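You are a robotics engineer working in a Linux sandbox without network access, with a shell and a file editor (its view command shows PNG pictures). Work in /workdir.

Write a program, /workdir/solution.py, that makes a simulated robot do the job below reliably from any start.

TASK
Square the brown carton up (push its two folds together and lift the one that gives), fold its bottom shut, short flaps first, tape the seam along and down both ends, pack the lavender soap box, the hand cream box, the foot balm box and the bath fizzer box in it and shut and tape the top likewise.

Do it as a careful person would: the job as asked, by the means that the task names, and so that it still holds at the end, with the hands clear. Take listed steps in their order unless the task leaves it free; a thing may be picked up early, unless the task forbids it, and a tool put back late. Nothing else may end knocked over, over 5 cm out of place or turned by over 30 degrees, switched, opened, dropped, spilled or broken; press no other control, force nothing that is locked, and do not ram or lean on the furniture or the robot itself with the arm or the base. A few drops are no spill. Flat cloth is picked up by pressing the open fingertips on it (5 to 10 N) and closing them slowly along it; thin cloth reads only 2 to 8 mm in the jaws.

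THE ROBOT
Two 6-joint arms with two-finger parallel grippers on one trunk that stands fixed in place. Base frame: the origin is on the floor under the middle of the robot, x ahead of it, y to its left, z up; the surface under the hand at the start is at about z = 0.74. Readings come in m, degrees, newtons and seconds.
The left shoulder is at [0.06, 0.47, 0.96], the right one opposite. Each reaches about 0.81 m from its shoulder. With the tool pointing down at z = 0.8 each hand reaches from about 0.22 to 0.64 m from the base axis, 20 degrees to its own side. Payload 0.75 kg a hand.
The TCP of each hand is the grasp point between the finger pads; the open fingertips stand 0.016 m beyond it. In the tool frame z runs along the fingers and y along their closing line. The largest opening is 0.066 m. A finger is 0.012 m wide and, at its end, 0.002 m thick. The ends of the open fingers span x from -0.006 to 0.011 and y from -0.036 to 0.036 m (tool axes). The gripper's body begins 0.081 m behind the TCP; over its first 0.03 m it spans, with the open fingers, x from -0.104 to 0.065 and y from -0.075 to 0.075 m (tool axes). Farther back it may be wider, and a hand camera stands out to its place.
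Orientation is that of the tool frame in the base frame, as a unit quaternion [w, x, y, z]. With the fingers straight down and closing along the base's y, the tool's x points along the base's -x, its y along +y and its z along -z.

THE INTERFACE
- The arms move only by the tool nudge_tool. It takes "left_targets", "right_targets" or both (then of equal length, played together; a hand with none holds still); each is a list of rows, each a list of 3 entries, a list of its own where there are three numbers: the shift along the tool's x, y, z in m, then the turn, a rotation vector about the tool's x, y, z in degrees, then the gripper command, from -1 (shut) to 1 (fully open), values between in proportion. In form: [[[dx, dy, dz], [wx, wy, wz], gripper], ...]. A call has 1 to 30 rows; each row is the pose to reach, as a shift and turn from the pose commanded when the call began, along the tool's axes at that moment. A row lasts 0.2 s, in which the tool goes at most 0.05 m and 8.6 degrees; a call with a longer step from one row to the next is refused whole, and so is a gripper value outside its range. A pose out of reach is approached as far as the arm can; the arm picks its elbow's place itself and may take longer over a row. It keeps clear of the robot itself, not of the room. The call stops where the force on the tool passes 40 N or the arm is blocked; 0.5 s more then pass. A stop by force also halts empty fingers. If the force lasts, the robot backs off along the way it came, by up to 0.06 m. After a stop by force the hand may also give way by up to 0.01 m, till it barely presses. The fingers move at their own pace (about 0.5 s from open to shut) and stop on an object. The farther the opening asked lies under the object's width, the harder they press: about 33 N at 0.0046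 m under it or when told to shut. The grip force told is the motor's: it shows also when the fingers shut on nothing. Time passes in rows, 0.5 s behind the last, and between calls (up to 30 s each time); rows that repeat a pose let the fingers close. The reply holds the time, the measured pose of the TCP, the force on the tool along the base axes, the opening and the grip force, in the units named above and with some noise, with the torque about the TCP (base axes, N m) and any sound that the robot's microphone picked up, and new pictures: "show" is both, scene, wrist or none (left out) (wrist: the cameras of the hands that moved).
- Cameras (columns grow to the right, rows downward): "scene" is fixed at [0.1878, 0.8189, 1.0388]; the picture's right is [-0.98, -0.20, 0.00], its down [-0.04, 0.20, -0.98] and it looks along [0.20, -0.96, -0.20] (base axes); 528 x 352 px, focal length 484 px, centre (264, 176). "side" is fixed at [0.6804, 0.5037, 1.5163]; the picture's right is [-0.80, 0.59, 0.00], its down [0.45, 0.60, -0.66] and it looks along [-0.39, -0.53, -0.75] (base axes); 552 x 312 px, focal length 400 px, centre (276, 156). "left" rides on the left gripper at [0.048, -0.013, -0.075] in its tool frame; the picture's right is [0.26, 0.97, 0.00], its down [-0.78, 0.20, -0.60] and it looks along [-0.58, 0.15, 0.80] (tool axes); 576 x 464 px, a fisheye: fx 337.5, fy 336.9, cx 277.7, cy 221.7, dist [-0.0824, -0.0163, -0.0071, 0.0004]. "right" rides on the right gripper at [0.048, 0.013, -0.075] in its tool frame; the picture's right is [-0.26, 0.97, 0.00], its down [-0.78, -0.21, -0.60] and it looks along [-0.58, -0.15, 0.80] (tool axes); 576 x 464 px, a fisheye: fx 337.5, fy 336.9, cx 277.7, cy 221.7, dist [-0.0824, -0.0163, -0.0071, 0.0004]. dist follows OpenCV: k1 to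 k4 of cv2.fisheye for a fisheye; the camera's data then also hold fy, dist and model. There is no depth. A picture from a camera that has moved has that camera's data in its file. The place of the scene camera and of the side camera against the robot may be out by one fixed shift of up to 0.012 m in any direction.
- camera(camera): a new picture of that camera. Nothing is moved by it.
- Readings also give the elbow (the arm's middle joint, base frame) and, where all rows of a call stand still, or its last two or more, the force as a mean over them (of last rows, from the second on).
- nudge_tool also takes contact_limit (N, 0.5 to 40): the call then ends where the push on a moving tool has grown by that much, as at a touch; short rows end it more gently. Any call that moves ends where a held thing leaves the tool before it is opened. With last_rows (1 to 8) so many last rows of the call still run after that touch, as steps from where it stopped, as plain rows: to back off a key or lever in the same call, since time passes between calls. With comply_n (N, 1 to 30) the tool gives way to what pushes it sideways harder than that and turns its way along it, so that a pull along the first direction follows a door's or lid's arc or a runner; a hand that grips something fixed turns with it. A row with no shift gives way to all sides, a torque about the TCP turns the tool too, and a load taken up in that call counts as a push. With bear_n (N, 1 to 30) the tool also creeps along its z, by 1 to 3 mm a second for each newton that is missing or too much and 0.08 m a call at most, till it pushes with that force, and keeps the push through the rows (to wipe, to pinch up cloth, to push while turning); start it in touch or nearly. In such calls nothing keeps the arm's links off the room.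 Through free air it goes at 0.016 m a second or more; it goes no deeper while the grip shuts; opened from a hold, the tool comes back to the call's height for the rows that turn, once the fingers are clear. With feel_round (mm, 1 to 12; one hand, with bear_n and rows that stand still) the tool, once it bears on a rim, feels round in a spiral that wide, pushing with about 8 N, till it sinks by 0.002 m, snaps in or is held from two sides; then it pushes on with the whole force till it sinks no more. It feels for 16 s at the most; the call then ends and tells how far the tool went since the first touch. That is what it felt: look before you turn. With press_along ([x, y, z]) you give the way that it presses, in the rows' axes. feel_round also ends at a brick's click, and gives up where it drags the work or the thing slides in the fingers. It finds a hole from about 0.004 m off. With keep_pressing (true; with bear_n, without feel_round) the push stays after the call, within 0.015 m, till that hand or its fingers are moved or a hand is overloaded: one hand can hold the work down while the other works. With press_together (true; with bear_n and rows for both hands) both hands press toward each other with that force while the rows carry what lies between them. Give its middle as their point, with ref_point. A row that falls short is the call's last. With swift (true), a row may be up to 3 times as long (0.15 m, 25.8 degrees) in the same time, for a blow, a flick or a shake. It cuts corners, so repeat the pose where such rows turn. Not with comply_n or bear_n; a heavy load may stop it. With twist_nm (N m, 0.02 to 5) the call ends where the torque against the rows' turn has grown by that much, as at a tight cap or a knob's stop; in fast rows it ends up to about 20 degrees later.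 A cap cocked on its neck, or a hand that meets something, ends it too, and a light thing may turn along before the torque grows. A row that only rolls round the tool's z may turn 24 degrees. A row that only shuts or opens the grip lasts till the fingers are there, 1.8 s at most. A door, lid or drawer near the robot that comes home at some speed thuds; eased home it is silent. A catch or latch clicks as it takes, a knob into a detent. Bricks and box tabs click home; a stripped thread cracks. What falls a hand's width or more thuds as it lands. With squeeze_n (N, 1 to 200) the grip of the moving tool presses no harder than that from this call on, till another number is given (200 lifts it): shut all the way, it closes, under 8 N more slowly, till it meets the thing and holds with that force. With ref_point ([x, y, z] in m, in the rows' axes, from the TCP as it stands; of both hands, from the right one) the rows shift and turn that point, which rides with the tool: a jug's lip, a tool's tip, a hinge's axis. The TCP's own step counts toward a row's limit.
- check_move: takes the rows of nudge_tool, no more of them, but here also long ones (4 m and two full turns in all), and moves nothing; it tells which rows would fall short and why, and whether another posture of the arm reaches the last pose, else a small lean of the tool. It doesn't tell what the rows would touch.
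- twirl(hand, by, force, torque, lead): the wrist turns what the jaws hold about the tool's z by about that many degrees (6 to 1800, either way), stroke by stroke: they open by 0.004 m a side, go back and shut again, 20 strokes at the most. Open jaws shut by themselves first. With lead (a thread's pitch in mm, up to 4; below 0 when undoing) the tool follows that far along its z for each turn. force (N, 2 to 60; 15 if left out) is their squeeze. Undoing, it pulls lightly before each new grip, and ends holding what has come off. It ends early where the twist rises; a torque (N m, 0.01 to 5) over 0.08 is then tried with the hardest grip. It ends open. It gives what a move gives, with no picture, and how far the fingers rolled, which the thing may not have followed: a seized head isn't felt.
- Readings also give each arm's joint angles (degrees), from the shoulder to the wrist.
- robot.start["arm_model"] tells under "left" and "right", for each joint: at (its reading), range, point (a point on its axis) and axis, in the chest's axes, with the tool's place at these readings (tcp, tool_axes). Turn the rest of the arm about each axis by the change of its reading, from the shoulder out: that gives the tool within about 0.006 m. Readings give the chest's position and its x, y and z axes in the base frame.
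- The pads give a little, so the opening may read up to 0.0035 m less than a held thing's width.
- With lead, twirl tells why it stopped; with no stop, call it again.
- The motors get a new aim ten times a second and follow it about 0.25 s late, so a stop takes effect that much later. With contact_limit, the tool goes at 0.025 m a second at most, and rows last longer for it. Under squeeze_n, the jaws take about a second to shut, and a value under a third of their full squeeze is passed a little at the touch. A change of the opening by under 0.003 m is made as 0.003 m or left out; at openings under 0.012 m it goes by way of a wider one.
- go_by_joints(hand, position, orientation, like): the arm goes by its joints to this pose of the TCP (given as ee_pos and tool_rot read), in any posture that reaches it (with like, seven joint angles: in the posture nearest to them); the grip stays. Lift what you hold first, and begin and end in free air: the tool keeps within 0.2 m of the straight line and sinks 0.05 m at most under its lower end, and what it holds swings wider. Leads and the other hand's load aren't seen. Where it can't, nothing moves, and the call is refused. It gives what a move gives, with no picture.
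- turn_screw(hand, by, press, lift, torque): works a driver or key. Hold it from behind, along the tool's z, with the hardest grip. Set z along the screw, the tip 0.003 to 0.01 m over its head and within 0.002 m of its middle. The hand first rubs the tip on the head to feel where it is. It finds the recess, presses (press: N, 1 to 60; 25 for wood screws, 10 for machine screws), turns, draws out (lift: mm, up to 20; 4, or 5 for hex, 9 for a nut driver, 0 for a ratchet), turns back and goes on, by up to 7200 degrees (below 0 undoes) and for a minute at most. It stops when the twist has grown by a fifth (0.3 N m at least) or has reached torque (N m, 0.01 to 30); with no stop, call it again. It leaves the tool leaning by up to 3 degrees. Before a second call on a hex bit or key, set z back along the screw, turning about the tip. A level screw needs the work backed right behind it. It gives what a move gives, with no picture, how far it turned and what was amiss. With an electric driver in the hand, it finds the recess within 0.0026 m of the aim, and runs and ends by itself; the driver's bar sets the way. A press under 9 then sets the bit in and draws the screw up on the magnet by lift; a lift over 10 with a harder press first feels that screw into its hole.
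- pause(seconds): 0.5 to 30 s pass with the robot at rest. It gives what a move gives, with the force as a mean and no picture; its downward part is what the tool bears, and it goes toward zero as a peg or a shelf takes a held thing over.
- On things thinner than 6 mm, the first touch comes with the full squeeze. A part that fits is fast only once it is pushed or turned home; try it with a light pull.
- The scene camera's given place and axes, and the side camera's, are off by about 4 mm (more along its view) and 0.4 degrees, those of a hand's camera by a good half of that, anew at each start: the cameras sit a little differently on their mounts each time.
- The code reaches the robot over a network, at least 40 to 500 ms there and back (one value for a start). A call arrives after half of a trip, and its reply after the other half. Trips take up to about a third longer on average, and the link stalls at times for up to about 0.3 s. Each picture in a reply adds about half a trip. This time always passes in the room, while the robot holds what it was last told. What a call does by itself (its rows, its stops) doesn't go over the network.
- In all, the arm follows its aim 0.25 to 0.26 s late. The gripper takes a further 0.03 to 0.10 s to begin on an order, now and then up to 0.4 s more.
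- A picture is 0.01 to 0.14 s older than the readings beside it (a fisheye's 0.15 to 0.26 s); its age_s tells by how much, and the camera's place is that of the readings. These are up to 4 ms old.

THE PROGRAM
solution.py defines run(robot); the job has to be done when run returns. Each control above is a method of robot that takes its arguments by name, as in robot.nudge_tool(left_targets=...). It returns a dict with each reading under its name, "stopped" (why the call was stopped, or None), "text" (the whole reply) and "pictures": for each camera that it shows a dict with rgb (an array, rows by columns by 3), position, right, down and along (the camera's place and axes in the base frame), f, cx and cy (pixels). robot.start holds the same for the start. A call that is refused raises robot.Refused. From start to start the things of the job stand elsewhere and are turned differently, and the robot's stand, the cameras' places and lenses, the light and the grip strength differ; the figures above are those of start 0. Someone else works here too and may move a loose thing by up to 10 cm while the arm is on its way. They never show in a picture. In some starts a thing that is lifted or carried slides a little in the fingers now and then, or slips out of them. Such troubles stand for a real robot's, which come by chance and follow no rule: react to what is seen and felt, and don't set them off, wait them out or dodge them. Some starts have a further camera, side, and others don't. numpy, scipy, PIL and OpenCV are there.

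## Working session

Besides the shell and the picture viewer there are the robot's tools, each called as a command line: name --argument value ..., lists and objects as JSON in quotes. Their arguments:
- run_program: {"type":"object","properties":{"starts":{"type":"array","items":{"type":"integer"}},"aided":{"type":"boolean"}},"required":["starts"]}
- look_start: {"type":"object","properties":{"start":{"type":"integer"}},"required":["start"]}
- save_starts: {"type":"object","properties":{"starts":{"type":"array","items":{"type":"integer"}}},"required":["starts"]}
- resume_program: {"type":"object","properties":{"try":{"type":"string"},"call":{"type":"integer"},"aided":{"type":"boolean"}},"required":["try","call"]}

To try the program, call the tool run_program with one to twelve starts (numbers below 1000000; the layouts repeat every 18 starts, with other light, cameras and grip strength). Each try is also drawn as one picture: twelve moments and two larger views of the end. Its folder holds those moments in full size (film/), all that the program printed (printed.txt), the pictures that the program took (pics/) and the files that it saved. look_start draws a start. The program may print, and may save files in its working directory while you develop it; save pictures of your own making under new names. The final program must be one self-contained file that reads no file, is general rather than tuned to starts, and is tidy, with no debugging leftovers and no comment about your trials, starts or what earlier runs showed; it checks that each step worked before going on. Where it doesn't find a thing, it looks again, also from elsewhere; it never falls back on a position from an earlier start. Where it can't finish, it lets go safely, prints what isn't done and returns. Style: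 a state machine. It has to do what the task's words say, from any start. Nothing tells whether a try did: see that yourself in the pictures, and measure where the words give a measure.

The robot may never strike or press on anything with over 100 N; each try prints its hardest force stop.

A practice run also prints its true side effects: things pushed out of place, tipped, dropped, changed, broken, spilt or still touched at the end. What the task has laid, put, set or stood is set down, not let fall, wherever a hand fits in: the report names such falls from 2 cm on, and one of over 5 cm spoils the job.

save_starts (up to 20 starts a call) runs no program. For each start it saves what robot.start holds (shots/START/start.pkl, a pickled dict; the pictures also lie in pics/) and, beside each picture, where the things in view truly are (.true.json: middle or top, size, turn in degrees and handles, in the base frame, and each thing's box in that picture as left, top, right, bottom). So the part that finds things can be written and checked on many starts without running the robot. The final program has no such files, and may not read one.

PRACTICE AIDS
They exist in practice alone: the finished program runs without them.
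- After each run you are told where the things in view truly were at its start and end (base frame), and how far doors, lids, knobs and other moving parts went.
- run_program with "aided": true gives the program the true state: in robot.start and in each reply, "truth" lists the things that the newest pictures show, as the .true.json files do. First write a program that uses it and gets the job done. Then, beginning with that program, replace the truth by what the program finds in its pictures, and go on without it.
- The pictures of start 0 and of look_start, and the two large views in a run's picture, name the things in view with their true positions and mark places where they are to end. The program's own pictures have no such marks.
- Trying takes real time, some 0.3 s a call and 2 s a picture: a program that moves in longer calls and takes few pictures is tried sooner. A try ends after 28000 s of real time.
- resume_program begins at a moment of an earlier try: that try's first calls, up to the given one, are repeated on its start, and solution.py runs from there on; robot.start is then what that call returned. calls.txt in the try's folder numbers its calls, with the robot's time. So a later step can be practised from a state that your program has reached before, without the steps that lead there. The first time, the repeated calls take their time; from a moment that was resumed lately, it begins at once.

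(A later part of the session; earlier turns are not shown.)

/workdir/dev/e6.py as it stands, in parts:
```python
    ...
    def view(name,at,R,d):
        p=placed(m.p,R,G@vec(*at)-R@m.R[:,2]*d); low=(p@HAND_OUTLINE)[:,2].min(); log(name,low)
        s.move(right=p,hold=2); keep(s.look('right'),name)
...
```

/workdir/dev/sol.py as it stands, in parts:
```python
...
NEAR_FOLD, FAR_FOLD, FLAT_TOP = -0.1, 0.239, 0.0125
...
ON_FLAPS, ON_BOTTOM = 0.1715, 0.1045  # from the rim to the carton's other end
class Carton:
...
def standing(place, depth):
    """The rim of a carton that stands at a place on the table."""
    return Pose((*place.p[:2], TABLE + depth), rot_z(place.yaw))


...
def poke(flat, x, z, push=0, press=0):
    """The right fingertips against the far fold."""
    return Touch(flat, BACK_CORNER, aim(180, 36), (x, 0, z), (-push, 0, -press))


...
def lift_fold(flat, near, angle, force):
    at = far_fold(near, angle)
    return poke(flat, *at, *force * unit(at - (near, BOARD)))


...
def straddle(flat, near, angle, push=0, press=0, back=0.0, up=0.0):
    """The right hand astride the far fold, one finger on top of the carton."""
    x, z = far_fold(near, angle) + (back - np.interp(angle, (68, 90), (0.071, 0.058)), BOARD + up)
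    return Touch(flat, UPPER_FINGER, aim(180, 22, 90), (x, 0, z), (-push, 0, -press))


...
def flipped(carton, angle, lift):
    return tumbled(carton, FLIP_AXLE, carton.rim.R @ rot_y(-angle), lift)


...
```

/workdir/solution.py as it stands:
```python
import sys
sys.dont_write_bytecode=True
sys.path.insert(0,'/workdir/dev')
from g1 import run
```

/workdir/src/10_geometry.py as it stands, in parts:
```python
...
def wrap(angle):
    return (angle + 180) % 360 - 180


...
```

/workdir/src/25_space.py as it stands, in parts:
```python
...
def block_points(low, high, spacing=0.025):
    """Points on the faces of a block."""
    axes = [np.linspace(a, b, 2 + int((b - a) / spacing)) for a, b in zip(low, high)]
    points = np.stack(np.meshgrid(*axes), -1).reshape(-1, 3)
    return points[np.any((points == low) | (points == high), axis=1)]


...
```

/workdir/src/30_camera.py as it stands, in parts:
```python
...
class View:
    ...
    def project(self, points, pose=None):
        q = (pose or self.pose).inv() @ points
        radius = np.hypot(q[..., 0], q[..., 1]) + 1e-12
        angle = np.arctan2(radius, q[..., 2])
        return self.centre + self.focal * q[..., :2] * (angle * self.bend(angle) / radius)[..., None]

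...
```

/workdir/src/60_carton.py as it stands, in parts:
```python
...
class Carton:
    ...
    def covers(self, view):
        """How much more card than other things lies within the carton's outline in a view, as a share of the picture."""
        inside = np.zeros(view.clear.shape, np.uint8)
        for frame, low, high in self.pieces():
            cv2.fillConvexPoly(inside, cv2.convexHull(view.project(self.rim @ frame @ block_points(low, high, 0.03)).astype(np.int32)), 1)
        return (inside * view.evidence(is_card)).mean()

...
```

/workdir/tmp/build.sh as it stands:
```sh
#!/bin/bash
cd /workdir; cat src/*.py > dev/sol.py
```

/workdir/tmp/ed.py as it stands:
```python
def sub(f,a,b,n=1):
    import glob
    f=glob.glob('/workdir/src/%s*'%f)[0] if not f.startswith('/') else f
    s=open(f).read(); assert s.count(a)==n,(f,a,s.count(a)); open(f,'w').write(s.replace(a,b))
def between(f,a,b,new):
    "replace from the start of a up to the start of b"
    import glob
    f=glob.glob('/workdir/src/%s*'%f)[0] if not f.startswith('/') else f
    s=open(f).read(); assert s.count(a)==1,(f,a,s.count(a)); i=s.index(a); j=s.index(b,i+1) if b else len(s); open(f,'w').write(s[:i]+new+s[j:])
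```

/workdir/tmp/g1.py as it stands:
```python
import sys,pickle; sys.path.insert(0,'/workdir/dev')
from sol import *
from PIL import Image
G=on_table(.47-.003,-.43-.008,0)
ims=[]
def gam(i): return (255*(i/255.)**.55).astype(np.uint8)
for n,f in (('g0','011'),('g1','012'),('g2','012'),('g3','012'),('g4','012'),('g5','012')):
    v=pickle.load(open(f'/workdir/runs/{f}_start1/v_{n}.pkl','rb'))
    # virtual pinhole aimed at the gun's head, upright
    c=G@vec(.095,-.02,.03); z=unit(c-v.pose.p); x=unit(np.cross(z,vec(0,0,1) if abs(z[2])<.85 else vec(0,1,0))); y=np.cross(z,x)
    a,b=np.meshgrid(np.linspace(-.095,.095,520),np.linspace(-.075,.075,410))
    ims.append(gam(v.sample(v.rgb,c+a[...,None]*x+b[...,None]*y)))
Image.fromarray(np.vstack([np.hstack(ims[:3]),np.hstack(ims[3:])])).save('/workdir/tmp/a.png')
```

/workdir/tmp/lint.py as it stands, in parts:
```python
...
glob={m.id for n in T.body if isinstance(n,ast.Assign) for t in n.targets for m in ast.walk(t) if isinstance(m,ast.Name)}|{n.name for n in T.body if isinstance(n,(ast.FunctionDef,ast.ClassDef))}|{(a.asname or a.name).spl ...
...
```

```bash
cd /workdir && cat > tmp/wrap2.py <<'EOF'
import glob,textwrap,re
for f in sorted(glob.glob('/workdir/src/*.py')):
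    out=[]
    for l in open(f).read().split('\n'):
        if len(l)>120 and '"""' in l:
            ind=' '*(len(l)-len(l.lstrip())); t=l.strip()
            m=re.match(r'^("""[^.]*\.) (.*""")$',t)
            if m and len(ind+m[1])<=120 and len(ind+m[2])<=120: out+=[ind+m[1],'',ind+m[2]]
            else: out+=textwrap.wrap(t,min(120,len(l)-16),initial_indent=ind,subsequent_indent=ind)
        else: out.append(l)
    open(f,'w').write('\n'.join(out))
EOF
python3 tmp/wrap2.py; cd tmp; python3 - <<'EOF'
from ed import *
sub('60',"            cv2.fillConvexPoly(inside, cv2.convexHull(view.project(self.rim @ frame @ block_points(low, high, 0.03)).astype(np.int32)), 1)",
"            pixels = view.project(self.rim @ frame @ block_points(low, high, 0.03))\n            cv2.fillConvexPoly(inside, cv2.convexHull(pixels.astype(np.int32)), 1)")
EOF
cd ..; bash tmp/build.sh; python3 tmp/lint.py; diff -r /tmp/src_prewrap src | grep '^>' | cut -c3- | awk '{n=match($0,/[^ ]/); if(n>62) {print prev; print $0}; prev=$0}'; sed -n 100,116p src/60_carton.py; grep -n "^[A-Z]" src/65_gun.py | head -20; grep -n -B1 -A4 "By the end of its handle" src/65_gun.py
```

```text
lines 3007 max len 120
over120 []
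trailing []
no doc __init__ 205
unused local is_mat b
no doc __init__ 988
        tints, slack, cast = (np.arange(0.115, 0.01, -0.01), 0.07, 1) if gains is None else ([0.065], 0.03,
                                                                                             gains / gains[1])
        return [Carton(standing(self.rim, ON_BOTTOM), ON_BOTTOM)] + [Carton(flipped(self, a, 0), ON_FLAPS, [90] * 4)
                                                                     for a in (90, 0)]
    right = [poke(flat, 0.248, 0.04), poke(flat, 0.25, 0.007)] + [lift_fold(flat, -0.09, a, 0)
                                                                  for a in (30, 60, 90, 35)]
    right = [straddle(flat, NEAR_FOLD, first, back=0.025, up=0.05)] + [straddle(flat, NEAR_FOLD, a)
                                                                       for a in (first, 94, 115, 136)]
        return bool(way) and max(self.carton.angles) > 45 and any(self.squeeze([carton.rim] + way[:count])
                                                                  for count in (10, 6, 3))
        """How much more card than other things lies within the carton's outline in a view, as a share of
        the picture."""
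        inside = np.zeros(view.clear.shape, np.uint8)
        for frame, low, high in self.pieces():
            pixels = view.project(self.rim @ frame @ block_points(low, high, 0.03))
            cv2.fillConvexPoly(inside, cv2.convexHull(pixels.astype(np.int32)), 1)
        return (inside * view.evidence(is_card)).mean()

    def sort_flaps(self, views):
        """The same carton with each long flap at the angle that fits best, however far that is from where it was."""
        carton = self
        for k in (0, 2):
            variants = [Carton(carton.rim, carton.depth, np.where(np.arange(4) == k, angle, carton.angles))
                        for angle in range(-90, 91, 30)]
            fits = [variant.fit(views) for variant in [carton] + variants]
            carton = max(fits, key=lambda fit: fit[1] + 10 * sum(map(fit[0].covers, views)))[0]
        return carton
7:ROLL, ROLLER, ROLLER_RADIUS = vec(0.035, 0.008, 0.029), vec(0.1415, -0.0505, 0.029), 0.012
8:GUN_WEIGHT, GUN_MIDDLE, HANDLE_WIDTH = 4.5, vec(0.02, 0, 0.029), 0.022
9:GUN_PARTS = [((-0.154, -0.03, 0.01), (-0.03, -0.007, 0.048)), ((-0.02, -0.047, 0), (0.09, 0.063, 0.058)),
11:GUN_PLACE, GUN_PIVOT = on_table(0.44, -0.53, 0), vec(-0.008, -0.018, 0)
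12:SEAM, WALL_END = BOARD + ROLLER_RADIUS, -0.037
13:TOP_LEAN, EDGE_LEAN, WALL_LEAN, WALL_BANK, SWIVEL_SQUEEZE = 1, 82, 90, 15, 19
51:GUN_GRASP, GUN_HOLD = gun_grasp(0.014), gun_hold(0.012)
52:GUN_POINTS = np.vstack([block_points(*part, 0.03) for part in GUN_PARTS])
53:GUN_LOAD = GUN_HOLD.inv() @ GUN_POINTS
54:GUN_SHAPE = [np.array([(x, -0.018 + sy * y, 0.0295 + sz * z) for x in (-0.1535, -0.033)
57:HANDLE_LINE = np.linspace((-0.145, -0.018, 0.029), (-0.04, -0.018, 0.029), 12)
58:HEAD_POINTS = np.vstack([drum(0.035, 0.008, 0.046, 0.015, 0.045)[::3], drum(0.132, -0.048, 0.004, 0.015, 0.045)[::13]])
59:RESTS = {0: (0, 20), 180: (0, 20), 90: (-6, 15), -90: (-21, 0, 20, 45), -130: (-15, 5, 25),
26-def righting(gun, roll, heading, way):
27:    """By the end of its handle, a gun that lies roll downward is stood on its roller, lifted, turned
28-    about and laid down.
29-
30-    Returns the hand's path, and where the gun then lies."""
31-    before = on_table(*(gun @ GUN_PIVOT)[:2], gun.yaw)
```

```bash
cd /workdir/tmp; python3 - <<'EOF'
from ed import *
sub('30','''        tints, slack, cast = (np.arange(0.115, 0.01, -0.01), 0.07, 1) if gains is None else ([0.065], 0.03,
                                                                                             gains / gains[1])
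''','''        if gains is None:
            tints, slack, cast = np.arange(0.115, 0.01, -0.01), 0.07, 1
        else:
            tints, slack, cast = [0.065], 0.03, gains / gains[1]
''')
sub('60','''        return [Carton(standing(self.rim, ON_BOTTOM), ON_BOTTOM)] + [Carton(flipped(self, a, 0), ON_FLAPS, [90] * 4)
                                                                     for a in (90, 0)]
''','''        return ([Carton(standing(self.rim, ON_BOTTOM), ON_BOTTOM)]
                + [Carton(flipped(self, a, 0), ON_FLAPS, [90] * 4) for a in (90, 0)])
''')
sub('61','''    right = [poke(flat, 0.248, 0.04), poke(flat, 0.25, 0.007)] + [lift_fold(flat, -0.09, a, 0)
                                                                  for a in (30, 60, 90, 35)]
''','''    right = [poke(flat, 0.248, 0.04), poke(flat, 0.25, 0.007)]
    right += [lift_fold(flat, -0.09, a, 0) for a in (30, 60, 90, 35)]
''')
sub('61','''    right = [straddle(flat, NEAR_FOLD, first, back=0.025, up=0.05)] + [straddle(flat, NEAR_FOLD, a)
                                                                       for a in (first, 94, 115, 136)]
''','''    right = [straddle(flat, NEAR_FOLD, first, back=0.025, up=0.05)]
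    right += [straddle(flat, NEAR_FOLD, a) for a in (first, 94, 115, 136)]
''')
EOF
cd ..; bash tmp/build.sh; python3 tmp/lint.py; cp dev/sol.py solution.py; python3 -c "import solution"; rm -rf src_before_tidy
```

```text
lines 3009 max len 120
over120 []
trailing []
no doc __init__ 205
unused local is_mat b
no doc __init__ 990
```

run_program --starts '[53,54,55,56,57,58,59,60,61,64]' --aided false

```text
start 53: the program ran to its end; ended at 612 s after 260 calls; force stops 1, the hardest at 42 N; side effects: care tray was pushed out of place; picture: runs/111_start53/film.png
truly, at the start (base frame, m): lavender soap box middle [0.462, 0.116, 0.759], turned 159.0 degrees; brown carton inside top [0.388, -0.148, 0.813], turned -118.0 degrees; hand cream box middle [0.426, 0.039, 0.761], turned 159.0 degrees; foot balm box middle [0.336, 0.171, 0.758], turned 159.0 degrees; bath fizzer box middle [0.297, 0.095, 0.769], turned 159.0 degrees; grey gift tray middle [0.384, 0.104, 0.746], turned 159.0 degrees; brown carton left bottom flap middle [0.369, -0.103, 0.748], turned to 0.0 degrees (shut 90.0, open 0.0); brown carton front bottom flap middle [0.351, -0.128, 0.742], turned to 0.0 degrees (shut 90.0, open 0.0); brown carton left wall middle [0.442, -0.142, 0.748], turned to 2.0 degrees (shut 90.0, open 0.0); brown carton back bottom flap middle [0.285, -0.251, 0.751], turned to 0.0 degrees (shut 90.0, open 0.0); brown carton right bottom flap middle [0.274, -0.279, 0.744], turned to -0.0 degrees (shut 90.0, open 0.0); brown carton back wall middle [0.361, -0.292, 0.751], turned to 178.0 degrees (shut 90.0, open 0.0); brown carton right wall middle [0.346, -0.318, 0.744], turned to 2.0 degrees (shut 90.0, open 0.0); brown carton back top flap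 middle [0.437, -0.333, 0.751], turned to 0.0 degrees (shut 90.0, open 0.0); brown carton left top flap middle [0.514, -0.181, 0.748], turned to 0.0 degrees (shut 90.0, open 0.0); brown carton front top flap middle [0.503, -0.21, 0.742], turned to 0.0 degrees (shut 90.0, open 0.0)
truly, at the end (base frame, m): brown carton middle [0.434, -0.166, 0.742], turned -119.0 degrees; lavender soap box middle [0.476, 0.304, 0.759], turned 159.0 degrees; brown carton inside top [0.395, -0.144, 0.813], turned -119.0 degrees; hand cream box middle [0.445, 0.224, 0.761], turned 162.0 degrees; foot balm box middle [0.349, 0.358, 0.758], turned 159.0 degrees; bath fizzer box middle [0.311, 0.282, 0.769], turned 159.0 degrees; tape gun middle [0.433, -0.524, 0.769], turned 12.0 degrees; brown carton right wall middle [0.353, -0.315, 0.744], turned to 2.0 degrees (shut 90.0, open 0.0); brown carton right top flap middle [0.425, -0.355, 0.744], turned to -0.0 degrees (shut 90.0, open 0.0); brown carton back wall middle [0.367, -0.289, 0.751], turned to 178.0 degrees (shut 90.0, open 0.0); brown carton right bottom flap middle [0.281, -0.276, 0.744], turned to -0.0 degrees (shut 90.0, open 0.0); grey gift tray middle [0.398, 0.291, 0.746], turned 159.0 degrees; brown carton back top flap middle [0.443, -0.33, 0.751], turned to 0.0 degrees (shut 90.0, open 0.0); brown carton back bottom flap middle [0.291, -0.247, 0.751], turned to 0.0 degrees (shut 90.0, open 0.0); brown carton front top flap middle [0.51, -0.207, 0.742], turned to 0.0 degrees (shut 90.0, open 0.0)
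truly, parts that move: brown carton left bottom flap turns from 90 (shut) to 0 (open) degrees: 0 at the start, 0 to 0 on the way, 0 at the end; brown carton front bottom flap turns from 90 (shut) to 0 (open) degrees: 0 at the start, 0 to 0 on the way, 0 at the end; brown carton left wall turns from 90 (shut) to 0 (open) degrees: 2 at the start, 2 to 2 on the way, 2 at the end; brown carton back bottom flap turns from 90 (shut) to 0 (open) degrees: 0 at the start, 0 to 0 on the way, 0 at the end; brown carton right bottom flap turns from 90 (shut) to 0 (open) degrees: -0 at the start, -0 to -0 on the way, -0 at the end; brown carton back wall turns from 90 (shut) to 0 (open) degrees: 178 at the start, 178 to 178 on the way, 178 at the end; brown carton right wall turns from 90 (shut) to 0 (open) degrees: 2 at the start, 2 to 2 on the way, 2 at the end; brown carton back top flap turns from 90 (shut) to 0 (open) degrees: 0 at the start, 0 to 0 on the way, 0 at the end
survey
calibrate
take stock
clear tray
align flat
  failed: a fingertip is held up
draw back
look again
align flat
  failed: a fingertip is held up
draw back
look again
align flat
  failed: a fingertip is held up
draw back
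look again
align flat
  failed: a fingertip is held up
give up
Not done: squaring the carton; shutting and taping the bottom; packing the lavender soap box; packing the hand cream box; packing the foot balm box; packing the bath fizzer box; shutting and taping the top; putting the tray back

start 54: the program ran to its end; ended at 1505 s after 656 calls; force stops 0; side effects: none; picture: runs/111_start54/film.png
truly, at the start (base frame, m): brown carton middle [0.369, -0.094, 0.742], turned -1.0 degrees; lavender soap box middle [0.457, 0.183, 0.759], turned 147.0 degrees; brown carton inside top [0.368, -0.138, 0.813], turned -1.0 degrees; hand cream box middle [0.405, 0.116, 0.761], turned 147.0 degrees; foot balm box middle [0.345, 0.264, 0.758], turned 147.0 degrees; bath fizzer box middle [0.291, 0.197, 0.769], turned 147.0 degrees; grey gift tray middle [0.378, 0.187, 0.746], turned 147.0 degrees; brown carton left top flap middle [0.34, -0.011, 0.748], turned to 0.0 degrees (shut 90.0, open 0.0); brown carton front top flap middle [0.37, -0.007, 0.742], turned to 0.0 degrees (shut 90.0, open 0.0); brown carton left wall middle [0.338, -0.093, 0.748], turned to 2.0 degrees (shut 90.0, open 0.0); brown carton left bottom flap middle [0.337, -0.176, 0.748], turned to 0.0 degrees (shut 90.0, open 0.0); brown carton front bottom flap middle [0.367, -0.18, 0.742], turned to 0.0 degrees (shut 90.0, open 0.0); brown carton back top flap middle [0.51, -0.01, 0.751], turned to 0.0 degrees (shut 90.0, open 0.0); brown carton right top flap middle [0.54, -0.014, 0.744], turned to -0.0 degrees (shut 90.0, open 0.0); brown carton back wall middle [0.508, -0.096, 0.751], turned to 178.0 degrees (shut 90.0, open 0.0); brown carton back bottom flap middle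 [0.507, -0.182, 0.751], turned to 0.0 degrees (shut 90.0, open 0.0)
truly, at the end (base frame, m): brown carton middle [0.355, -0.178, 0.792], turned 160.0 degrees; lavender soap box middle [0.423, -0.15, 0.762], turned 71.0 degrees; brown carton inside top [0.38, -0.111, 0.748], turned 160.0 degrees; hand cream box middle [0.393, -0.072, 0.764], turned -21.0 degrees; foot balm box middle [0.317, -0.11, 0.761], turned 70.0 degrees; bath fizzer box middle [0.368, -0.127, 0.769], turned 159.0 degrees; tape gun middle [0.419, -0.543, 0.769], turned -11.0 degrees; brown carton front top flap middle [0.367, -0.144, 0.843], turned to 90.3 degrees (shut 90.0, open 0.0); grey gift tray middle [0.38, 0.196, 0.746], turned 147.0 degrees; brown carton left top flap middle [0.439, -0.133, 0.839], turned to 90.6 degrees (shut 90.0, open 0.0); brown carton right top flap middle [0.315, -0.085, 0.837], turned to 92.7 degrees (shut 90.0, open 0.0); brown carton left wall middle [0.473, -0.144, 0.792], turned to 87.4 degrees (shut 90.0, open 0.0); brown carton back top flap middle [0.386, -0.074, 0.843], turned to 90.4 degrees (shut 90.0, open 0.0); brown carton front bottom flap middle [0.367, -0.144, 0.742], turned to 90.0 degrees (shut 90.0, open 0.0)
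truly, parts that move: brown carton left top flap turns from 90 (shut) to 0 (open) degrees: 0 at the start, 0 to 145.3 on the way, 90.6 at the end; brown carton front top flap turns from 90 (shut) to 0 (open) degrees: 0 at the start, -150.9 to 90.6 on the way, 90.3 at the end; brown carton left wall turns from 90 (shut) to 0 (open) degrees: 2 at the start, 2 to 135 on the way, 87.4 at the end; brown carton left bottom flap turns from 90 (shut) to 0 (open) degrees: 0 at the start, 0 to 163.1 on the way, 89.7 at the end; brown carton front bottom flap turns from 90 (shut) to 0 (open) degrees: 0 at the start, -0.4 to 91 on the way, 90 at the end; brown carton back top flap turns from 90 (shut) to 0 (open) degrees: 0 at the start, -153.9 to 90.4 on the way, 90.4 at the end; brown carton right top flap turns from 90 (shut) to 0 (open) degrees: -0 at the start, -0 to 153.8 on the way, 92.7 at the end; brown carton back wall turns from 90 (shut) to 0 (open) degrees: 178 at the start, 45 to 178 on the way, 92.6 at the end
survey
calibrate
take stock
clear tray
align flat
sight flat
open flat
straighten
stand up
fold short flaps
bend long flaps
fold long flaps
fetch gun
tape
tape end
return gun
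check tape
turn over
spread flaps
pick box
set box
pick box
set box
pick box
set box
pick box
set box
fold short flaps
bend long flaps
fold long flaps
fetch gun
tape
tape end
return gun
check tape
clear carton
check gun
return tray
finish

start 55: the program ran to its end; ended at 1264 s after 601 calls; force stops 0; side effects: none; picture: runs/111_start55/film.png
truly, at the start (base frame, m): brown carton middle [0.446, -0.038, 0.742], turned -105.0 degrees; lavender soap box middle [0.354, 0.338, 0.759], turned -62.0 degrees; brown carton inside top [0.403, -0.027, 0.813], turned -105.0 degrees; hand cream box middle [0.432, 0.373, 0.761], turned -62.0 degrees; foot balm box middle [0.416, 0.214, 0.758], turned -62.0 degrees; bath fizzer box middle [0.494, 0.248, 0.769], turned -62.0 degrees; grey gift tray middle [0.422, 0.297, 0.746], turned -62.0 degrees; brown carton left bottom flap middle [0.374, 0.012, 0.748], turned to 0.0 degrees (shut 90.0, open 0.0); brown carton front bottom flap middle [0.362, -0.016, 0.742], turned to 0.0 degrees (shut 90.0, open 0.0); brown carton back bottom flap middle [0.327, -0.151, 0.751], turned to 0.0 degrees (shut 90.0, open 0.0); brown carton left wall middle [0.454, -0.009, 0.748], turned to 2.0 degrees (shut 90.0, open 0.0); brown carton back wall middle [0.41, -0.173, 0.751], turned to 178.0 degrees (shut 90.0, open 0.0); brown carton left top flap middle [0.533, -0.03, 0.748], turned to 0.0 degrees (shut 90.0, open 0.0); brown carton front top flap middle [0.529, -0.06, 0.742], turned to 0.0 degrees (shut 90.0, open 0.0); red pajama shorts middle [0.739, 0.311, 0.773], its own corners (two of the hem, then the upper outer ends) [[0.693, 0.321, 0.741], [0.702, 0.192, 0.741], [0.806, 0.193, 0.746], [0.832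, 0.341, 0.742]], the middle of its top edge [0.759, 0.235, 0.741], 18% lying open; brown carton back top flap middle [0.494, -0.195, 0.751], turned to 0.0 degrees (shut 90.0, open 0.0)
truly, at the end (base frame, m): brown carton middle [0.36, -0.167, 0.792], turned 160.0 degrees; lavender soap box middle [0.43, -0.14, 0.762], turned -110.0 degrees; brown carton inside top [0.384, -0.1, 0.748], turned 160.0 degrees; hand cream box middle [0.395, -0.06, 0.764], turned -19.0 degrees; foot balm box middle [0.322, -0.1, 0.761], turned -111.0 degrees; bath fizzer box middle [0.376, -0.117, 0.768], turned -110.0 degrees; tape gun middle [0.472, -0.426, 0.769], turned 0.0 degrees; grey gift tray middle [0.418, 0.295, 0.746], turned -67.0 degrees; brown carton front top flap middle [0.372, -0.134, 0.843], turned to 90.3 degrees (shut 90.0, open 0.0); brown carton left top flap middle [0.444, -0.122, 0.839], turned to 90.6 degrees (shut 90.0, open 0.0); brown carton right top flap middle [0.32, -0.075, 0.838], turned to 91.7 degrees (shut 90.0, open 0.0); brown carton left wall middle [0.478, -0.133, 0.792], turned to 88.1 degrees (shut 90.0, open 0.0); brown carton back top flap middle [0.392, -0.064, 0.843], turned to 90.4 degrees (shut 90.0, open 0.0); brown carton front bottom flap middle [0.372, -0.134, 0.742], turned to 90.0 degrees (shut 90.0, open 0.0)
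truly, parts that move: brown carton left bottom flap turns from 90 (shut) to 0 (open) degrees: 0 at the start, 0 to 157.2 on the way, 89.7 at the end; brown carton front bottom flap turns from 90 (shut) to 0 (open) degrees: 0 at the start, -0.8 to 90.7 on the way, 90 at the end; brown carton back bottom flap turns from 90 (shut) to 0 (open) degrees: 0 at the start, -6.4 to 90.6 on the way, 90 at the end; brown carton left wall turns from 90 (shut) to 0 (open) degrees: 2 at the start, 2 to 135 on the way, 88.1 at the end; brown carton back wall turns from 90 (shut) to 0 (open) degrees: 178 at the start, 45 to 178 on the way, 91.9 at the end; brown carton left top flap turns from 90 (shut) to 0 (open) degrees: 0 at the start, 0 to 149.3 on the way, 90.6 at the end; brown carton front top flap turns from 90 (shut) to 0 (open) degrees: 0 at the start, -152.6 to 90.4 on the way, 90.3 at the end; brown carton back top flap turns from 90 (shut) to 0 (open) degrees: 0 at the start, -152 to 90.4 on the way, 90.4 at the end
survey
calibrate
take stock
clear tray
align flat
sight flat
open flat
straighten
stand up
fold short flaps
bend long flaps
fold long flaps
fetch gun
tape
tape end
return gun
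check tape
turn over
spread flaps
pick box
set box
pick box
set box
pick box
set box
pick box
set box
fold short flaps
bend long flaps
fold long flaps
fetch gun
tape
tape end
return gun
check tape
clear carton
check gun
return tray
finish

start 56: the program ran to its end; ended at 1362 s after 626 calls; force stops 0; side effects: none; picture: runs/111_start56/film.png
truly, at the start (base frame, m): brown carton middle [0.293, -0.215, 0.742], turned -79.0 degrees; lavender soap box middle [0.372, 0.223, 0.759], turned -113.0 degrees; brown carton inside top [0.249, -0.224, 0.813], turned -79.0 degrees; hand cream box middle [0.448, 0.184, 0.761], turned -113.0 degrees; foot balm box middle [0.314, 0.097, 0.758], turned -113.0 degrees; bath fizzer box middle [0.389, 0.057, 0.769], turned -113.0 degrees; grey gift tray middle [0.382, 0.145, 0.746], turned -113.0 degrees; brown carton back top flap middle [0.404, -0.336, 0.751], turned to 0.0 degrees (shut 90.0, open 0.0); brown carton right top flap middle [0.406, -0.366, 0.744], turned to -0.0 degrees (shut 90.0, open 0.0); brown carton back wall middle [0.32, -0.353, 0.751], turned to 178.0 degrees (shut 90.0, open 0.0); brown carton right wall middle [0.326, -0.382, 0.744], turned to 2.0 degrees (shut 90.0, open 0.0); brown carton left top flap middle [0.368, -0.17, 0.748], turned to 0.0 degrees (shut 90.0, open 0.0); carton leaflet middle [0.677, -0.307, 0.873], turned -89.0 degrees; brown carton left wall middle [0.287, -0.186, 0.748], turned to 2.0 degrees (shut 90.0, open 0.0); brown carton back bottom flap middle [0.235, -0.369, 0.751], turned to 0.0 degrees (shut 90.0, open 0.0); brown carton front top flap middle [0.377, -0.199, 0.742], turned to 0.0 degrees (shut 90.0, open 0.0)
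truly, at the end (base frame, m): brown carton middle [0.366, -0.182, 0.792], turned 162.0 degrees; lavender soap box middle [0.427, -0.149, 0.762], turned -107.0 degrees; brown carton inside top [0.389, -0.113, 0.748], turned 162.0 degrees; hand cream box middle [0.394, -0.072, 0.764], turned 163.0 degrees; foot balm box middle [0.321, -0.118, 0.761], turned 74.0 degrees; bath fizzer box middle [0.374, -0.127, 0.77], turned -107.0 degrees; tape gun middle [0.382, -0.594, 0.769], turned 17.0 degrees; brown carton front top flap middle [0.377, -0.148, 0.843], turned to 90.2 degrees (shut 90.0, open 0.0); brown carton left top flap middle [0.448, -0.134, 0.839], turned to 90.4 degrees (shut 90.0, open 0.0); grey gift tray middle [0.378, 0.157, 0.746], turned -113.0 degrees; brown carton right top flap middle [0.323, -0.091, 0.838], turned to 91.6 degrees (shut 90.0, open 0.0); brown carton back top flap middle [0.394, -0.077, 0.843], turned to 90.4 degrees (shut 90.0, open 0.0); brown carton left wall middle [0.482, -0.144, 0.792], turned to 87.4 degrees (shut 90.0, open 0.0); brown carton front bottom flap middle [0.377, -0.148, 0.742], turned to 90.0 degrees (shut 90.0, open 0.0)
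truly, parts that move: brown carton back top flap turns from 90 (shut) to 0 (open) degrees: 0 at the start, -153.6 to 90.4 on the way, 90.4 at the end; brown carton right top flap turns from 90 (shut) to 0 (open) degrees: -0 at the start, -0 to 153.1 on the way, 91.6 at the end; brown carton back wall turns from 90 (shut) to 0 (open) degrees: 178 at the start, 45 to 178 on the way, 92.6 at the end; brown carton right wall turns from 90 (shut) to 0 (open) degrees: 2 at the start, 2 to 135 on the way, 87.4 at the end; brown carton left top flap turns from 90 (shut) to 0 (open) degrees: 0 at the start, 0 to 149.4 on the way, 90.4 at the end; brown carton left wall turns from 90 (shut) to 0 (open) degrees: 2 at the start, 2 to 135 on the way, 87.4 at the end; brown carton back bottom flap turns from 90 (shut) to 0 (open) degrees: 0 at the start, -7.8 to 90.7 on the way, 90 at the end; brown carton front top flap turns from 90 (shut) to 0 (open) degrees: 0 at the start, -151.8 to 90.4 on the way, 90.2 at the end
survey
calibrate
take stock
clear tray
align flat
sight flat
open flat
straighten
stand up
fold short flaps
bend long flaps
fold long flaps
fetch gun
tape
tape end
return gun
check tape
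turn over
spread flaps
pick box
set box
pick box
set box
pick box
set box
pick box
set box
fold short flaps
bend long flaps
fold long flaps
fetch gun
tape
tape end
return gun
check tape
clear carton
check gun
return tray
finish

start 57: the program ran to its end; ended at 1314 s after 620 calls; force stops 0; side effects: none; picture: runs/111_start57/film.png
truly, at the start (base frame, m): lavender soap box middle [0.347, 0.253, 0.759], turned -85.0 degrees; brown carton inside top [0.427, -0.112, 0.813], turned -103.0 degrees; hand cream box middle [0.432, 0.255, 0.761], turned -85.0 degrees; foot balm box middle [0.355, 0.115, 0.758], turned -85.0 degrees; bath fizzer box middle [0.44, 0.115, 0.769], turned -85.0 degrees; brown carton front bottom flap middle [0.386, -0.103, 0.742], turned to 0.0 degrees (shut 90.0, open 0.0); brown carton left bottom flap middle [0.396, -0.074, 0.748], turned to 0.0 degrees (shut 90.0, open 0.0); brown carton left wall middle [0.477, -0.092, 0.748], turned to 2.0 degrees (shut 90.0, open 0.0); brown carton back bottom flap middle [0.355, -0.239, 0.751], turned to 0.0 degrees (shut 90.0, open 0.0); brown carton back wall middle [0.439, -0.258, 0.751], turned to 178.0 degrees (shut 90.0, open 0.0); brown carton right bottom flap middle [0.352, -0.269, 0.744], turned to -0.0 degrees (shut 90.0, open 0.0); brown carton right wall middle [0.433, -0.288, 0.744], turned to 2.0 degrees (shut 90.0, open 0.0); brown carton left top flap middle [0.557, -0.11, 0.748], turned to 0.0 degrees (shut 90.0, open 0.0); brown carton front top flap middle [0.554, -0.141, 0.742], turned to 0.0 degrees (shut 90.0, open 0.0); brown carton back top flap middle [0.524, -0.277, 0.751], turned to 0.0 degrees (shut 90.0, open 0.0); brown carton right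 top flap middle [0.513, -0.306, 0.744], turned to -0.0 degrees (shut 90.0, open 0.0)
truly, at the end (base frame, m): brown carton middle [0.363, -0.178, 0.792], turned 160.0 degrees; lavender soap box middle [0.433, -0.152, 0.762], turned -109.0 degrees; brown carton inside top [0.387, -0.11, 0.748], turned 160.0 degrees; hand cream box middle [0.396, -0.07, 0.764], turned 159.0 degrees; foot balm box middle [0.323, -0.112, 0.761], turned -112.0 degrees; tape gun middle [0.442, -0.505, 0.769], turned 5.0 degrees; brown carton front top flap middle [0.375, -0.144, 0.843], turned to 90.3 degrees (shut 90.0, open 0.0); grey gift tray middle [0.391, 0.211, 0.746], turned -86.0 degrees; brown carton left top flap middle [0.447, -0.133, 0.839], turned to 90.7 degrees (shut 90.0, open 0.0); brown carton right top flap middle [0.323, -0.085, 0.838], turned to 92.1 degrees (shut 90.0, open 0.0); brown carton back top flap middle [0.395, -0.074, 0.843], turned to 90.4 degrees (shut 90.0, open 0.0); brown carton left wall middle [0.481, -0.144, 0.792], turned to 87.8 degrees (shut 90.0, open 0.0); brown carton front bottom flap middle [0.375, -0.144, 0.742], turned to 90.0 degrees (shut 90.0, open 0.0)
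truly, parts that move: brown carton front bottom flap turns from 90 (shut) to 0 (open) degrees: 0 at the start, -2.4 to 90.6 on the way, 90 at the end; brown carton left bottom flap turns from 90 (shut) to 0 (open) degrees: 0 at the start, 0 to 157.8 on the way, 89.7 at the end; brown carton left wall turns from 90 (shut) to 0 (open) degrees: 2 at the start, 2 to 135 on the way, 87.8 at the end; brown carton back bottom flap turns from 90 (shut) to 0 (open) degrees: 0 at the start, -7.5 to 90.6 on the way, 90 at the end; brown carton back wall turns from 90 (shut) to 0 (open) degrees: 178 at the start, 45 to 178 on the way, 92.2 at the end; brown carton right bottom flap turns from 90 (shut) to 0 (open) degrees: -0 at the start, -0 to 163.4 on the way, 89.7 at the end; brown carton right wall turns from 90 (shut) to 0 (open) degrees: 2 at the start, 2 to 135 on the way, 87.8 at the end; brown carton left top flap turns from 90 (shut) to 0 (open) degrees: 0 at the start, 0 to 149.4 on the way, 90.7 at the end
survey
calibrate
take stock
clear tray
align flat
sight flat
open flat
straighten
stand up
fold short flaps
bend long flaps
fold long flaps
fetch gun
tape
tape end
return gun
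check tape
turn over
spread flaps
pick box
set box
pick box
set box
pick box
set box
pick box
set box
fold short flaps
bend long flaps
fold long flaps
fetch gun
tape
tape end
return gun
check tape
clear carton
check gun
return tray
finish

start 58: the program ran to its end; ended at 1371 s after 613 calls; force stops 0; side effects: none; picture: runs/111_start58/film.png
truly, at the start (base frame, m): brown carton middle [0.417, -0.107, 0.742], turned -78.0 degrees; lavender soap box middle [0.43, 0.197, 0.759], turned 6.0 degrees; brown carton inside top [0.373, -0.116, 0.813], turned -78.0 degrees; hand cream box middle [0.427, 0.283, 0.761], turned 6.0 degrees; foot balm box middle [0.567, 0.207, 0.758], turned 6.0 degrees; bath fizzer box middle [0.566, 0.292, 0.769], turned 6.0 degrees; brown carton left bottom flap middle [0.33, -0.095, 0.748], turned to 0.0 degrees (shut 90.0, open 0.0); brown carton front bottom flap middle [0.332, -0.125, 0.742], turned to 0.0 degrees (shut 90.0, open 0.0); brown carton left wall middle [0.41, -0.077, 0.748], turned to 2.0 degrees (shut 90.0, open 0.0); grey gift tray middle [0.493, 0.244, 0.746], turned 6.0 degrees; brown carton left top flap middle [0.491, -0.059, 0.748], turned to 0.0 degrees (shut 90.0, open 0.0); brown carton front top flap middle [0.501, -0.088, 0.742], turned to 0.0 degrees (shut 90.0, open 0.0); brown carton back bottom flap middle [0.362, -0.262, 0.751], turned to 0.0 degrees (shut 90.0, open 0.0); brown carton back wall middle [0.447, -0.243, 0.751], turned to 178.0 degrees (shut 90.0, open 0.0); brown carton right bottom flap middle [0.373, -0.29, 0.744], turned to -0.0 degrees (shut 90.0, open 0.0); brown carton right wall middle [0.453, -0.273, 0.744], turned to 2.0 degrees (shut 90.0,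 open 0.0)
truly, at the end (base frame, m): brown carton middle [0.36, -0.171, 0.792], turned 160.0 degrees; lavender soap box middle [0.429, -0.143, 0.762], turned -109.0 degrees; brown carton inside top [0.384, -0.103, 0.748], turned 160.0 degrees; hand cream box middle [0.404, -0.068, 0.764], turned -19.0 degrees; foot balm box middle [0.324, -0.105, 0.761], turned -111.0 degrees; bath fizzer box middle [0.374, -0.119, 0.768], turned -20.0 degrees; brown carton front top flap middle [0.372, -0.137, 0.843], turned to 90.3 degrees (shut 90.0, open 0.0); grey gift tray middle [0.494, 0.248, 0.746], turned 9.0 degrees; tape gun middle [0.565, -0.444, 0.769], turned -17.0 degrees; brown carton left top flap middle [0.443, -0.126, 0.839], turned to 90.3 degrees (shut 90.0, open 0.0); brown carton right top flap middle [0.319, -0.079, 0.838], turned to 91.9 degrees (shut 90.0, open 0.0); brown carton left wall middle [0.477, -0.136, 0.792], turned to 87.7 degrees (shut 90.0, open 0.0)
truly, parts that move: brown carton left bottom flap turns from 90 (shut) to 0 (open) degrees: 0 at the start, 0 to 157.6 on the way, 89.7 at the end; brown carton front bottom flap turns from 90 (shut) to 0 (open) degrees: 0 at the start, -2.6 to 90.5 on the way, 90 at the end; brown carton left wall turns from 90 (shut) to 0 (open) degrees: 2 at the start, 2 to 135 on the way, 87.7 at the end; brown carton left top flap turns from 90 (shut) to 0 (open) degrees: 0 at the start, 0 to 144.5 on the way, 90.3 at the end; brown carton front top flap turns from 90 (shut) to 0 (open) degrees: 0 at the start, -154.7 to 90.5 on the way, 90.3 at the end; brown carton back bottom flap turns from 90 (shut) to 0 (open) degrees: 0 at the start, -6.5 to 90.6 on the way, 90 at the end; brown carton back wall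 turns from 90 (shut) to 0 (open) degrees: 178 at the start, 45 to 178 on the way, 92.3 at the end; brown carton right bottom flap turns from 90 (shut) to 0 (open) degrees: -0 at the start, -0 to 165.2 on the way, 89.7 at the end
survey
calibrate
take stock
clear tray
align flat
sight flat
open flat
straighten
stand up
fold short flaps
bend long flaps
fold long flaps
fetch gun
tape
tape end
return gun
check tape
turn over
spread flaps
pick box
set box
pick box
set box
pick box
set box
pick box
set box
fold short flaps
bend long flaps
fold long flaps
fetch gun
tape
tape end
return gun
check tape
clear carton
check gun
return tray
finish

start 59: the program ran to its end; ended at 1405 s after 659 calls; force stops 0; side effects: none; picture: runs/111_start59/film.png
truly, at the start (base frame, m): brown carton middle [0.452, -0.242, 0.742], turned -113.0 degrees; lavender soap box middle [0.405, 0.018, 0.759], turned 37.0 degrees; brown carton inside top [0.411, -0.225, 0.813], turned -113.0 degrees; hand cream box middle [0.359, 0.089, 0.761], turned 37.0 degrees; foot balm box middle [0.518, 0.097, 0.758], turned 37.0 degrees; bath fizzer box middle [0.473, 0.169, 0.769], turned 37.0 degrees; grey gift tray middle [0.435, 0.09, 0.746], turned 37.0 degrees; brown carton back wall middle [0.398, -0.371, 0.751], turned to 178.0 degrees (shut 90.0, open 0.0); brown carton back bottom flap middle [0.318, -0.338, 0.751], turned to 0.0 degrees (shut 90.0, open 0.0); brown carton back top flap middle [0.477, -0.405, 0.751], turned to 0.0 degrees (shut 90.0, open 0.0); brown carton left wall middle [0.464, -0.215, 0.748], turned to 2.0 degrees (shut 90.0, open 0.0); brown carton front bottom flap middle [0.373, -0.209, 0.742], turned to 0.0 degrees (shut 90.0, open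 0.0); brown carton left bottom flap middle [0.388, -0.182, 0.748], turned to 0.0 degrees (shut 90.0, open 0.0); brown carton front top flap middle [0.532, -0.276, 0.742], turned to 0.0 degrees (shut 90.0, open 0.0); brown carton left top flap middle [0.54, -0.247, 0.748], turned to 0.0 degrees (shut 90.0, open 0.0); tape gun middle [0.498, -0.549, 0.769], turned 22.0 degrees
truly, at the end (base frame, m): brown carton middle [0.372, -0.247, 0.792], turned 169.0 degrees; lavender soap box middle [0.437, -0.207, 0.762], turned 80.0 degrees; brown carton inside top [0.385, -0.176, 0.748], turned 169.0 degrees; hand cream box middle [0.396, -0.136, 0.764], turned -9.0 degrees; foot balm box middle [0.326, -0.186, 0.761], turned 80.0 degrees; bath fizzer box middle [0.377, -0.194, 0.768], turned 77.0 degrees; brown carton front top flap middle [0.379, -0.212, 0.843], turned to 90.3 degrees (shut 90.0, open 0.0); brown carton right top flap middle [0.318, -0.162, 0.838], turned to 91.5 degrees (shut 90.0, open 0.0); brown carton left top flap middle [0.448, -0.189, 0.839], turned to 90.2 degrees (shut 90.0, open 0.0); tape gun middle [0.498, -0.55, 0.769], turned 22.0 degrees; brown carton back top flap middle [0.387, -0.14, 0.843], turned to 90.4 degrees (shut 90.0, open 0.0); brown carton right wall middle [0.283, -0.157, 0.792], turned to 87.8 degrees (shut 90.0, open 0.0); brown carton front bottom flap middle [0.379, -0.212, 0.742], turned to 90.0 degrees (shut 90.0, open 0.0); brown carton left wall middle [0.483, -0.195, 0.792], turned to 87.8 degrees (shut 90.0, open 0.0); brown carton left bottom flap middle [0.448, -0.189, 0.745], turned to 89.7 degrees (shut 90.0, open 0.0); brown carton back wall middle [0.394, -0.105, 0.792], turned to 92.2 degrees (shut 90.0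, open 0.0)
truly, parts that move: brown carton back wall turns from 90 (shut) to 0 (open) degrees: 178 at the start, 45 to 178 on the way, 92.2 at the end; brown carton back bottom flap turns from 90 (shut) to 0 (open) degrees: 0 at the start, -7.5 to 90.7 on the way, 90 at the end; brown carton back top flap turns from 90 (shut) to 0 (open) degrees: 0 at the start, -150.2 to 90.4 on the way, 90.4 at the end; brown carton left wall turns from 90 (shut) to 0 (open) degrees: 2 at the start, 2 to 135 on the way, 87.8 at the end; brown carton front bottom flap turns from 90 (shut) to 0 (open) degrees: 0 at the start, 0 to 90.4 on the way, 90 at the end; brown carton left bottom flap turns from 90 (shut) to 0 (open) degrees: 0 at the start, 0 to 154.1 on the way, 89.7 at the end; brown carton front top flap turns from 90 (shut) to 0 (open) degrees: 0 at the start, -152.3 to 90.4 on the way, 90.3 at the end; brown carton left top flap turns from 90 (shut) to 0 (open) degrees: 0 at the start, 0 to 144.4 on the way, 90.2 at the end
survey
calibrate
take stock
clear tray
align flat
sight flat
align flat
sight flat
open flat
straighten
stand up
fold short flaps
bend long flaps
fold long flaps
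fetch gun
tape
tape end
return gun
check tape
turn over
spread flaps
pick box
set box
pick box
set box
pick box
set box
pick box
set box
fold short flaps
bend long flaps
fold long flaps
fetch gun
tape
tape end
return gun
check tape
clear carton
check gun
return tray
finish

start 60: the program ran to its end; ended at 1556 s after 656 calls; force stops 0; side effects: none; picture: runs/111_start60/film.png
truly, at the start (base frame, m): brown carton middle [0.36, -0.14, 0.742], turned -118.0 degrees; lavender soap box middle [0.466, 0.273, 0.759], turned 172.0 degrees; brown carton inside top [0.321, -0.119, 0.813], turned -118.0 degrees; hand cream box middle [0.449, 0.189, 0.761], turned 172.0 degrees; foot balm box middle [0.33, 0.296, 0.758], turned 172.0 degrees; bath fizzer box middle [0.311, 0.213, 0.769], turned 172.0 degrees; brown carton left wall middle [0.374, -0.114, 0.748], turned to 2.0 degrees (shut 90.0, open 0.0); brown carton left bottom flap middle [0.302, -0.075, 0.748], turned to 0.0 degrees (shut 90.0, open 0.0); grey gift tray middle [0.393, 0.242, 0.746], turned 172.0 degrees; brown carton front bottom flap middle [0.284, -0.099, 0.742], turned to 0.0 degrees (shut 90.0, open 0.0); brown carton left top flap middle [0.447, -0.153, 0.748], turned to 0.0 degrees (shut 90.0, open 0.0); brown carton front top flap middle [0.436, -0.182, 0.742], turned to 0.0 degrees (shut 90.0, open 0.0); brown carton back wall middle [0.293, -0.263, 0.751], turned to 178.0 degrees (shut 90.0, open 0.0); brown carton back bottom flap middle [0.217, -0.222, 0.751], turned to 0.0 degrees (shut 90.0, open 0.0); brown carton back top flap middle [0.369, -0.305, 0.751], turned to 0.0 degrees (shut 90.0, open 0.0); carton leaflet middle [0.616, -0.158, 0.873],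 turned -82.0 degrees
truly, at the end (base frame, m): brown carton middle [0.323, -0.204, 0.792], turned 154.0 degrees; lavender soap box middle [0.392, -0.182, 0.762], turned 65.0 degrees; brown carton inside top [0.355, -0.14, 0.748], turned 154.0 degrees; hand cream box middle [0.371, -0.1, 0.764], turned 154.0 degrees; foot balm box middle [0.293, -0.131, 0.761], turned 63.0 degrees; bath fizzer box middle [0.342, -0.153, 0.769], turned 153.0 degrees; brown carton front top flap middle [0.339, -0.172, 0.843], turned to 90.3 degrees (shut 90.0, open 0.0); grey gift tray middle [0.396, 0.247, 0.746], turned 172.0 degrees; brown carton left top flap middle [0.411, -0.169, 0.839], turned to 90.7 degrees (shut 90.0, open 0.0); tape gun middle [0.526, -0.468, 0.769], turned -3.0 degrees; brown carton left wall middle [0.443, -0.183, 0.792], turned to 87.3 degrees (shut 90.0, open 0.0); brown carton right top flap middle [0.293, -0.108, 0.837], turned to 92.7 degrees (shut 90.0, open 0.0); brown carton back top flap middle [0.365, -0.105, 0.843], turned to 90.4 degrees (shut 90.0, open 0.0); brown carton front bottom flap middle [0.339, -0.172, 0.742], turned to 90.0 degrees (shut 90.0, open 0.0); brown carton left bottom flap middle [0.411, -0.169, 0.745], turned to 89.7 degrees (shut 90.0, open 0.0); brown carton right wall middle [0.26, -0.094, 0.792], turned to 87.3 degrees (shut 90.0, open 0.0)
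truly, parts that move: brown carton left wall turns from 90 (shut) to 0 (open) degrees: 2 at the start, 2 to 135 on the way, 87.3 at the end; brown carton left bottom flap turns from 90 (shut) to 0 (open) degrees: 0 at the start, 0 to 155.8 on the way, 89.7 at the end; brown carton front bottom flap turns from 90 (shut) to 0 (open) degrees: 0 at the start, -0.9 to 90.5 on the way, 90 at the end; brown carton left top flap turns from 90 (shut) to 0 (open) degrees: 0 at the start, 0 to 149.5 on the way, 90.7 at the end; brown carton front top flap turns from 90 (shut) to 0 (open) degrees: 0 at the start, -151.7 to 90.5 on the way, 90.3 at the end; brown carton back wall turns from 90 (shut) to 0 (open) degrees: 178 at the start, 45 to 178 on the way, 92.7 at the end; brown carton back bottom flap turns from 90 (shut) to 0 (open) degrees: 0 at the start, -5.4 to 90.6 on the way, 90 at the end; brown carton back top flap turns from 90 (shut) to 0 (open) degrees: 0 at the start, -153.4 to 90.4 on the way, 90.4 at the end
survey
calibrate
take stock
clear tray
align flat
sight flat
align flat
sight flat
open flat
straighten
stand up
fold short flaps
bend long flaps
fold long flaps
fetch gun
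tape
tape end
return gun
check tape
turn over
spread flaps
pick box
set box
pick box
set box
pick box
set box
pick box
set box
fold short flaps
bend long flaps
fold long flaps
fetch gun
tape
tape end
return gun
check tape
clear carton
check gun
return tray
finish

start 61: the program ran to its end; ended at 1457 s after 639 calls; force stops 0; side effects: none; picture: runs/111_start61/film.png
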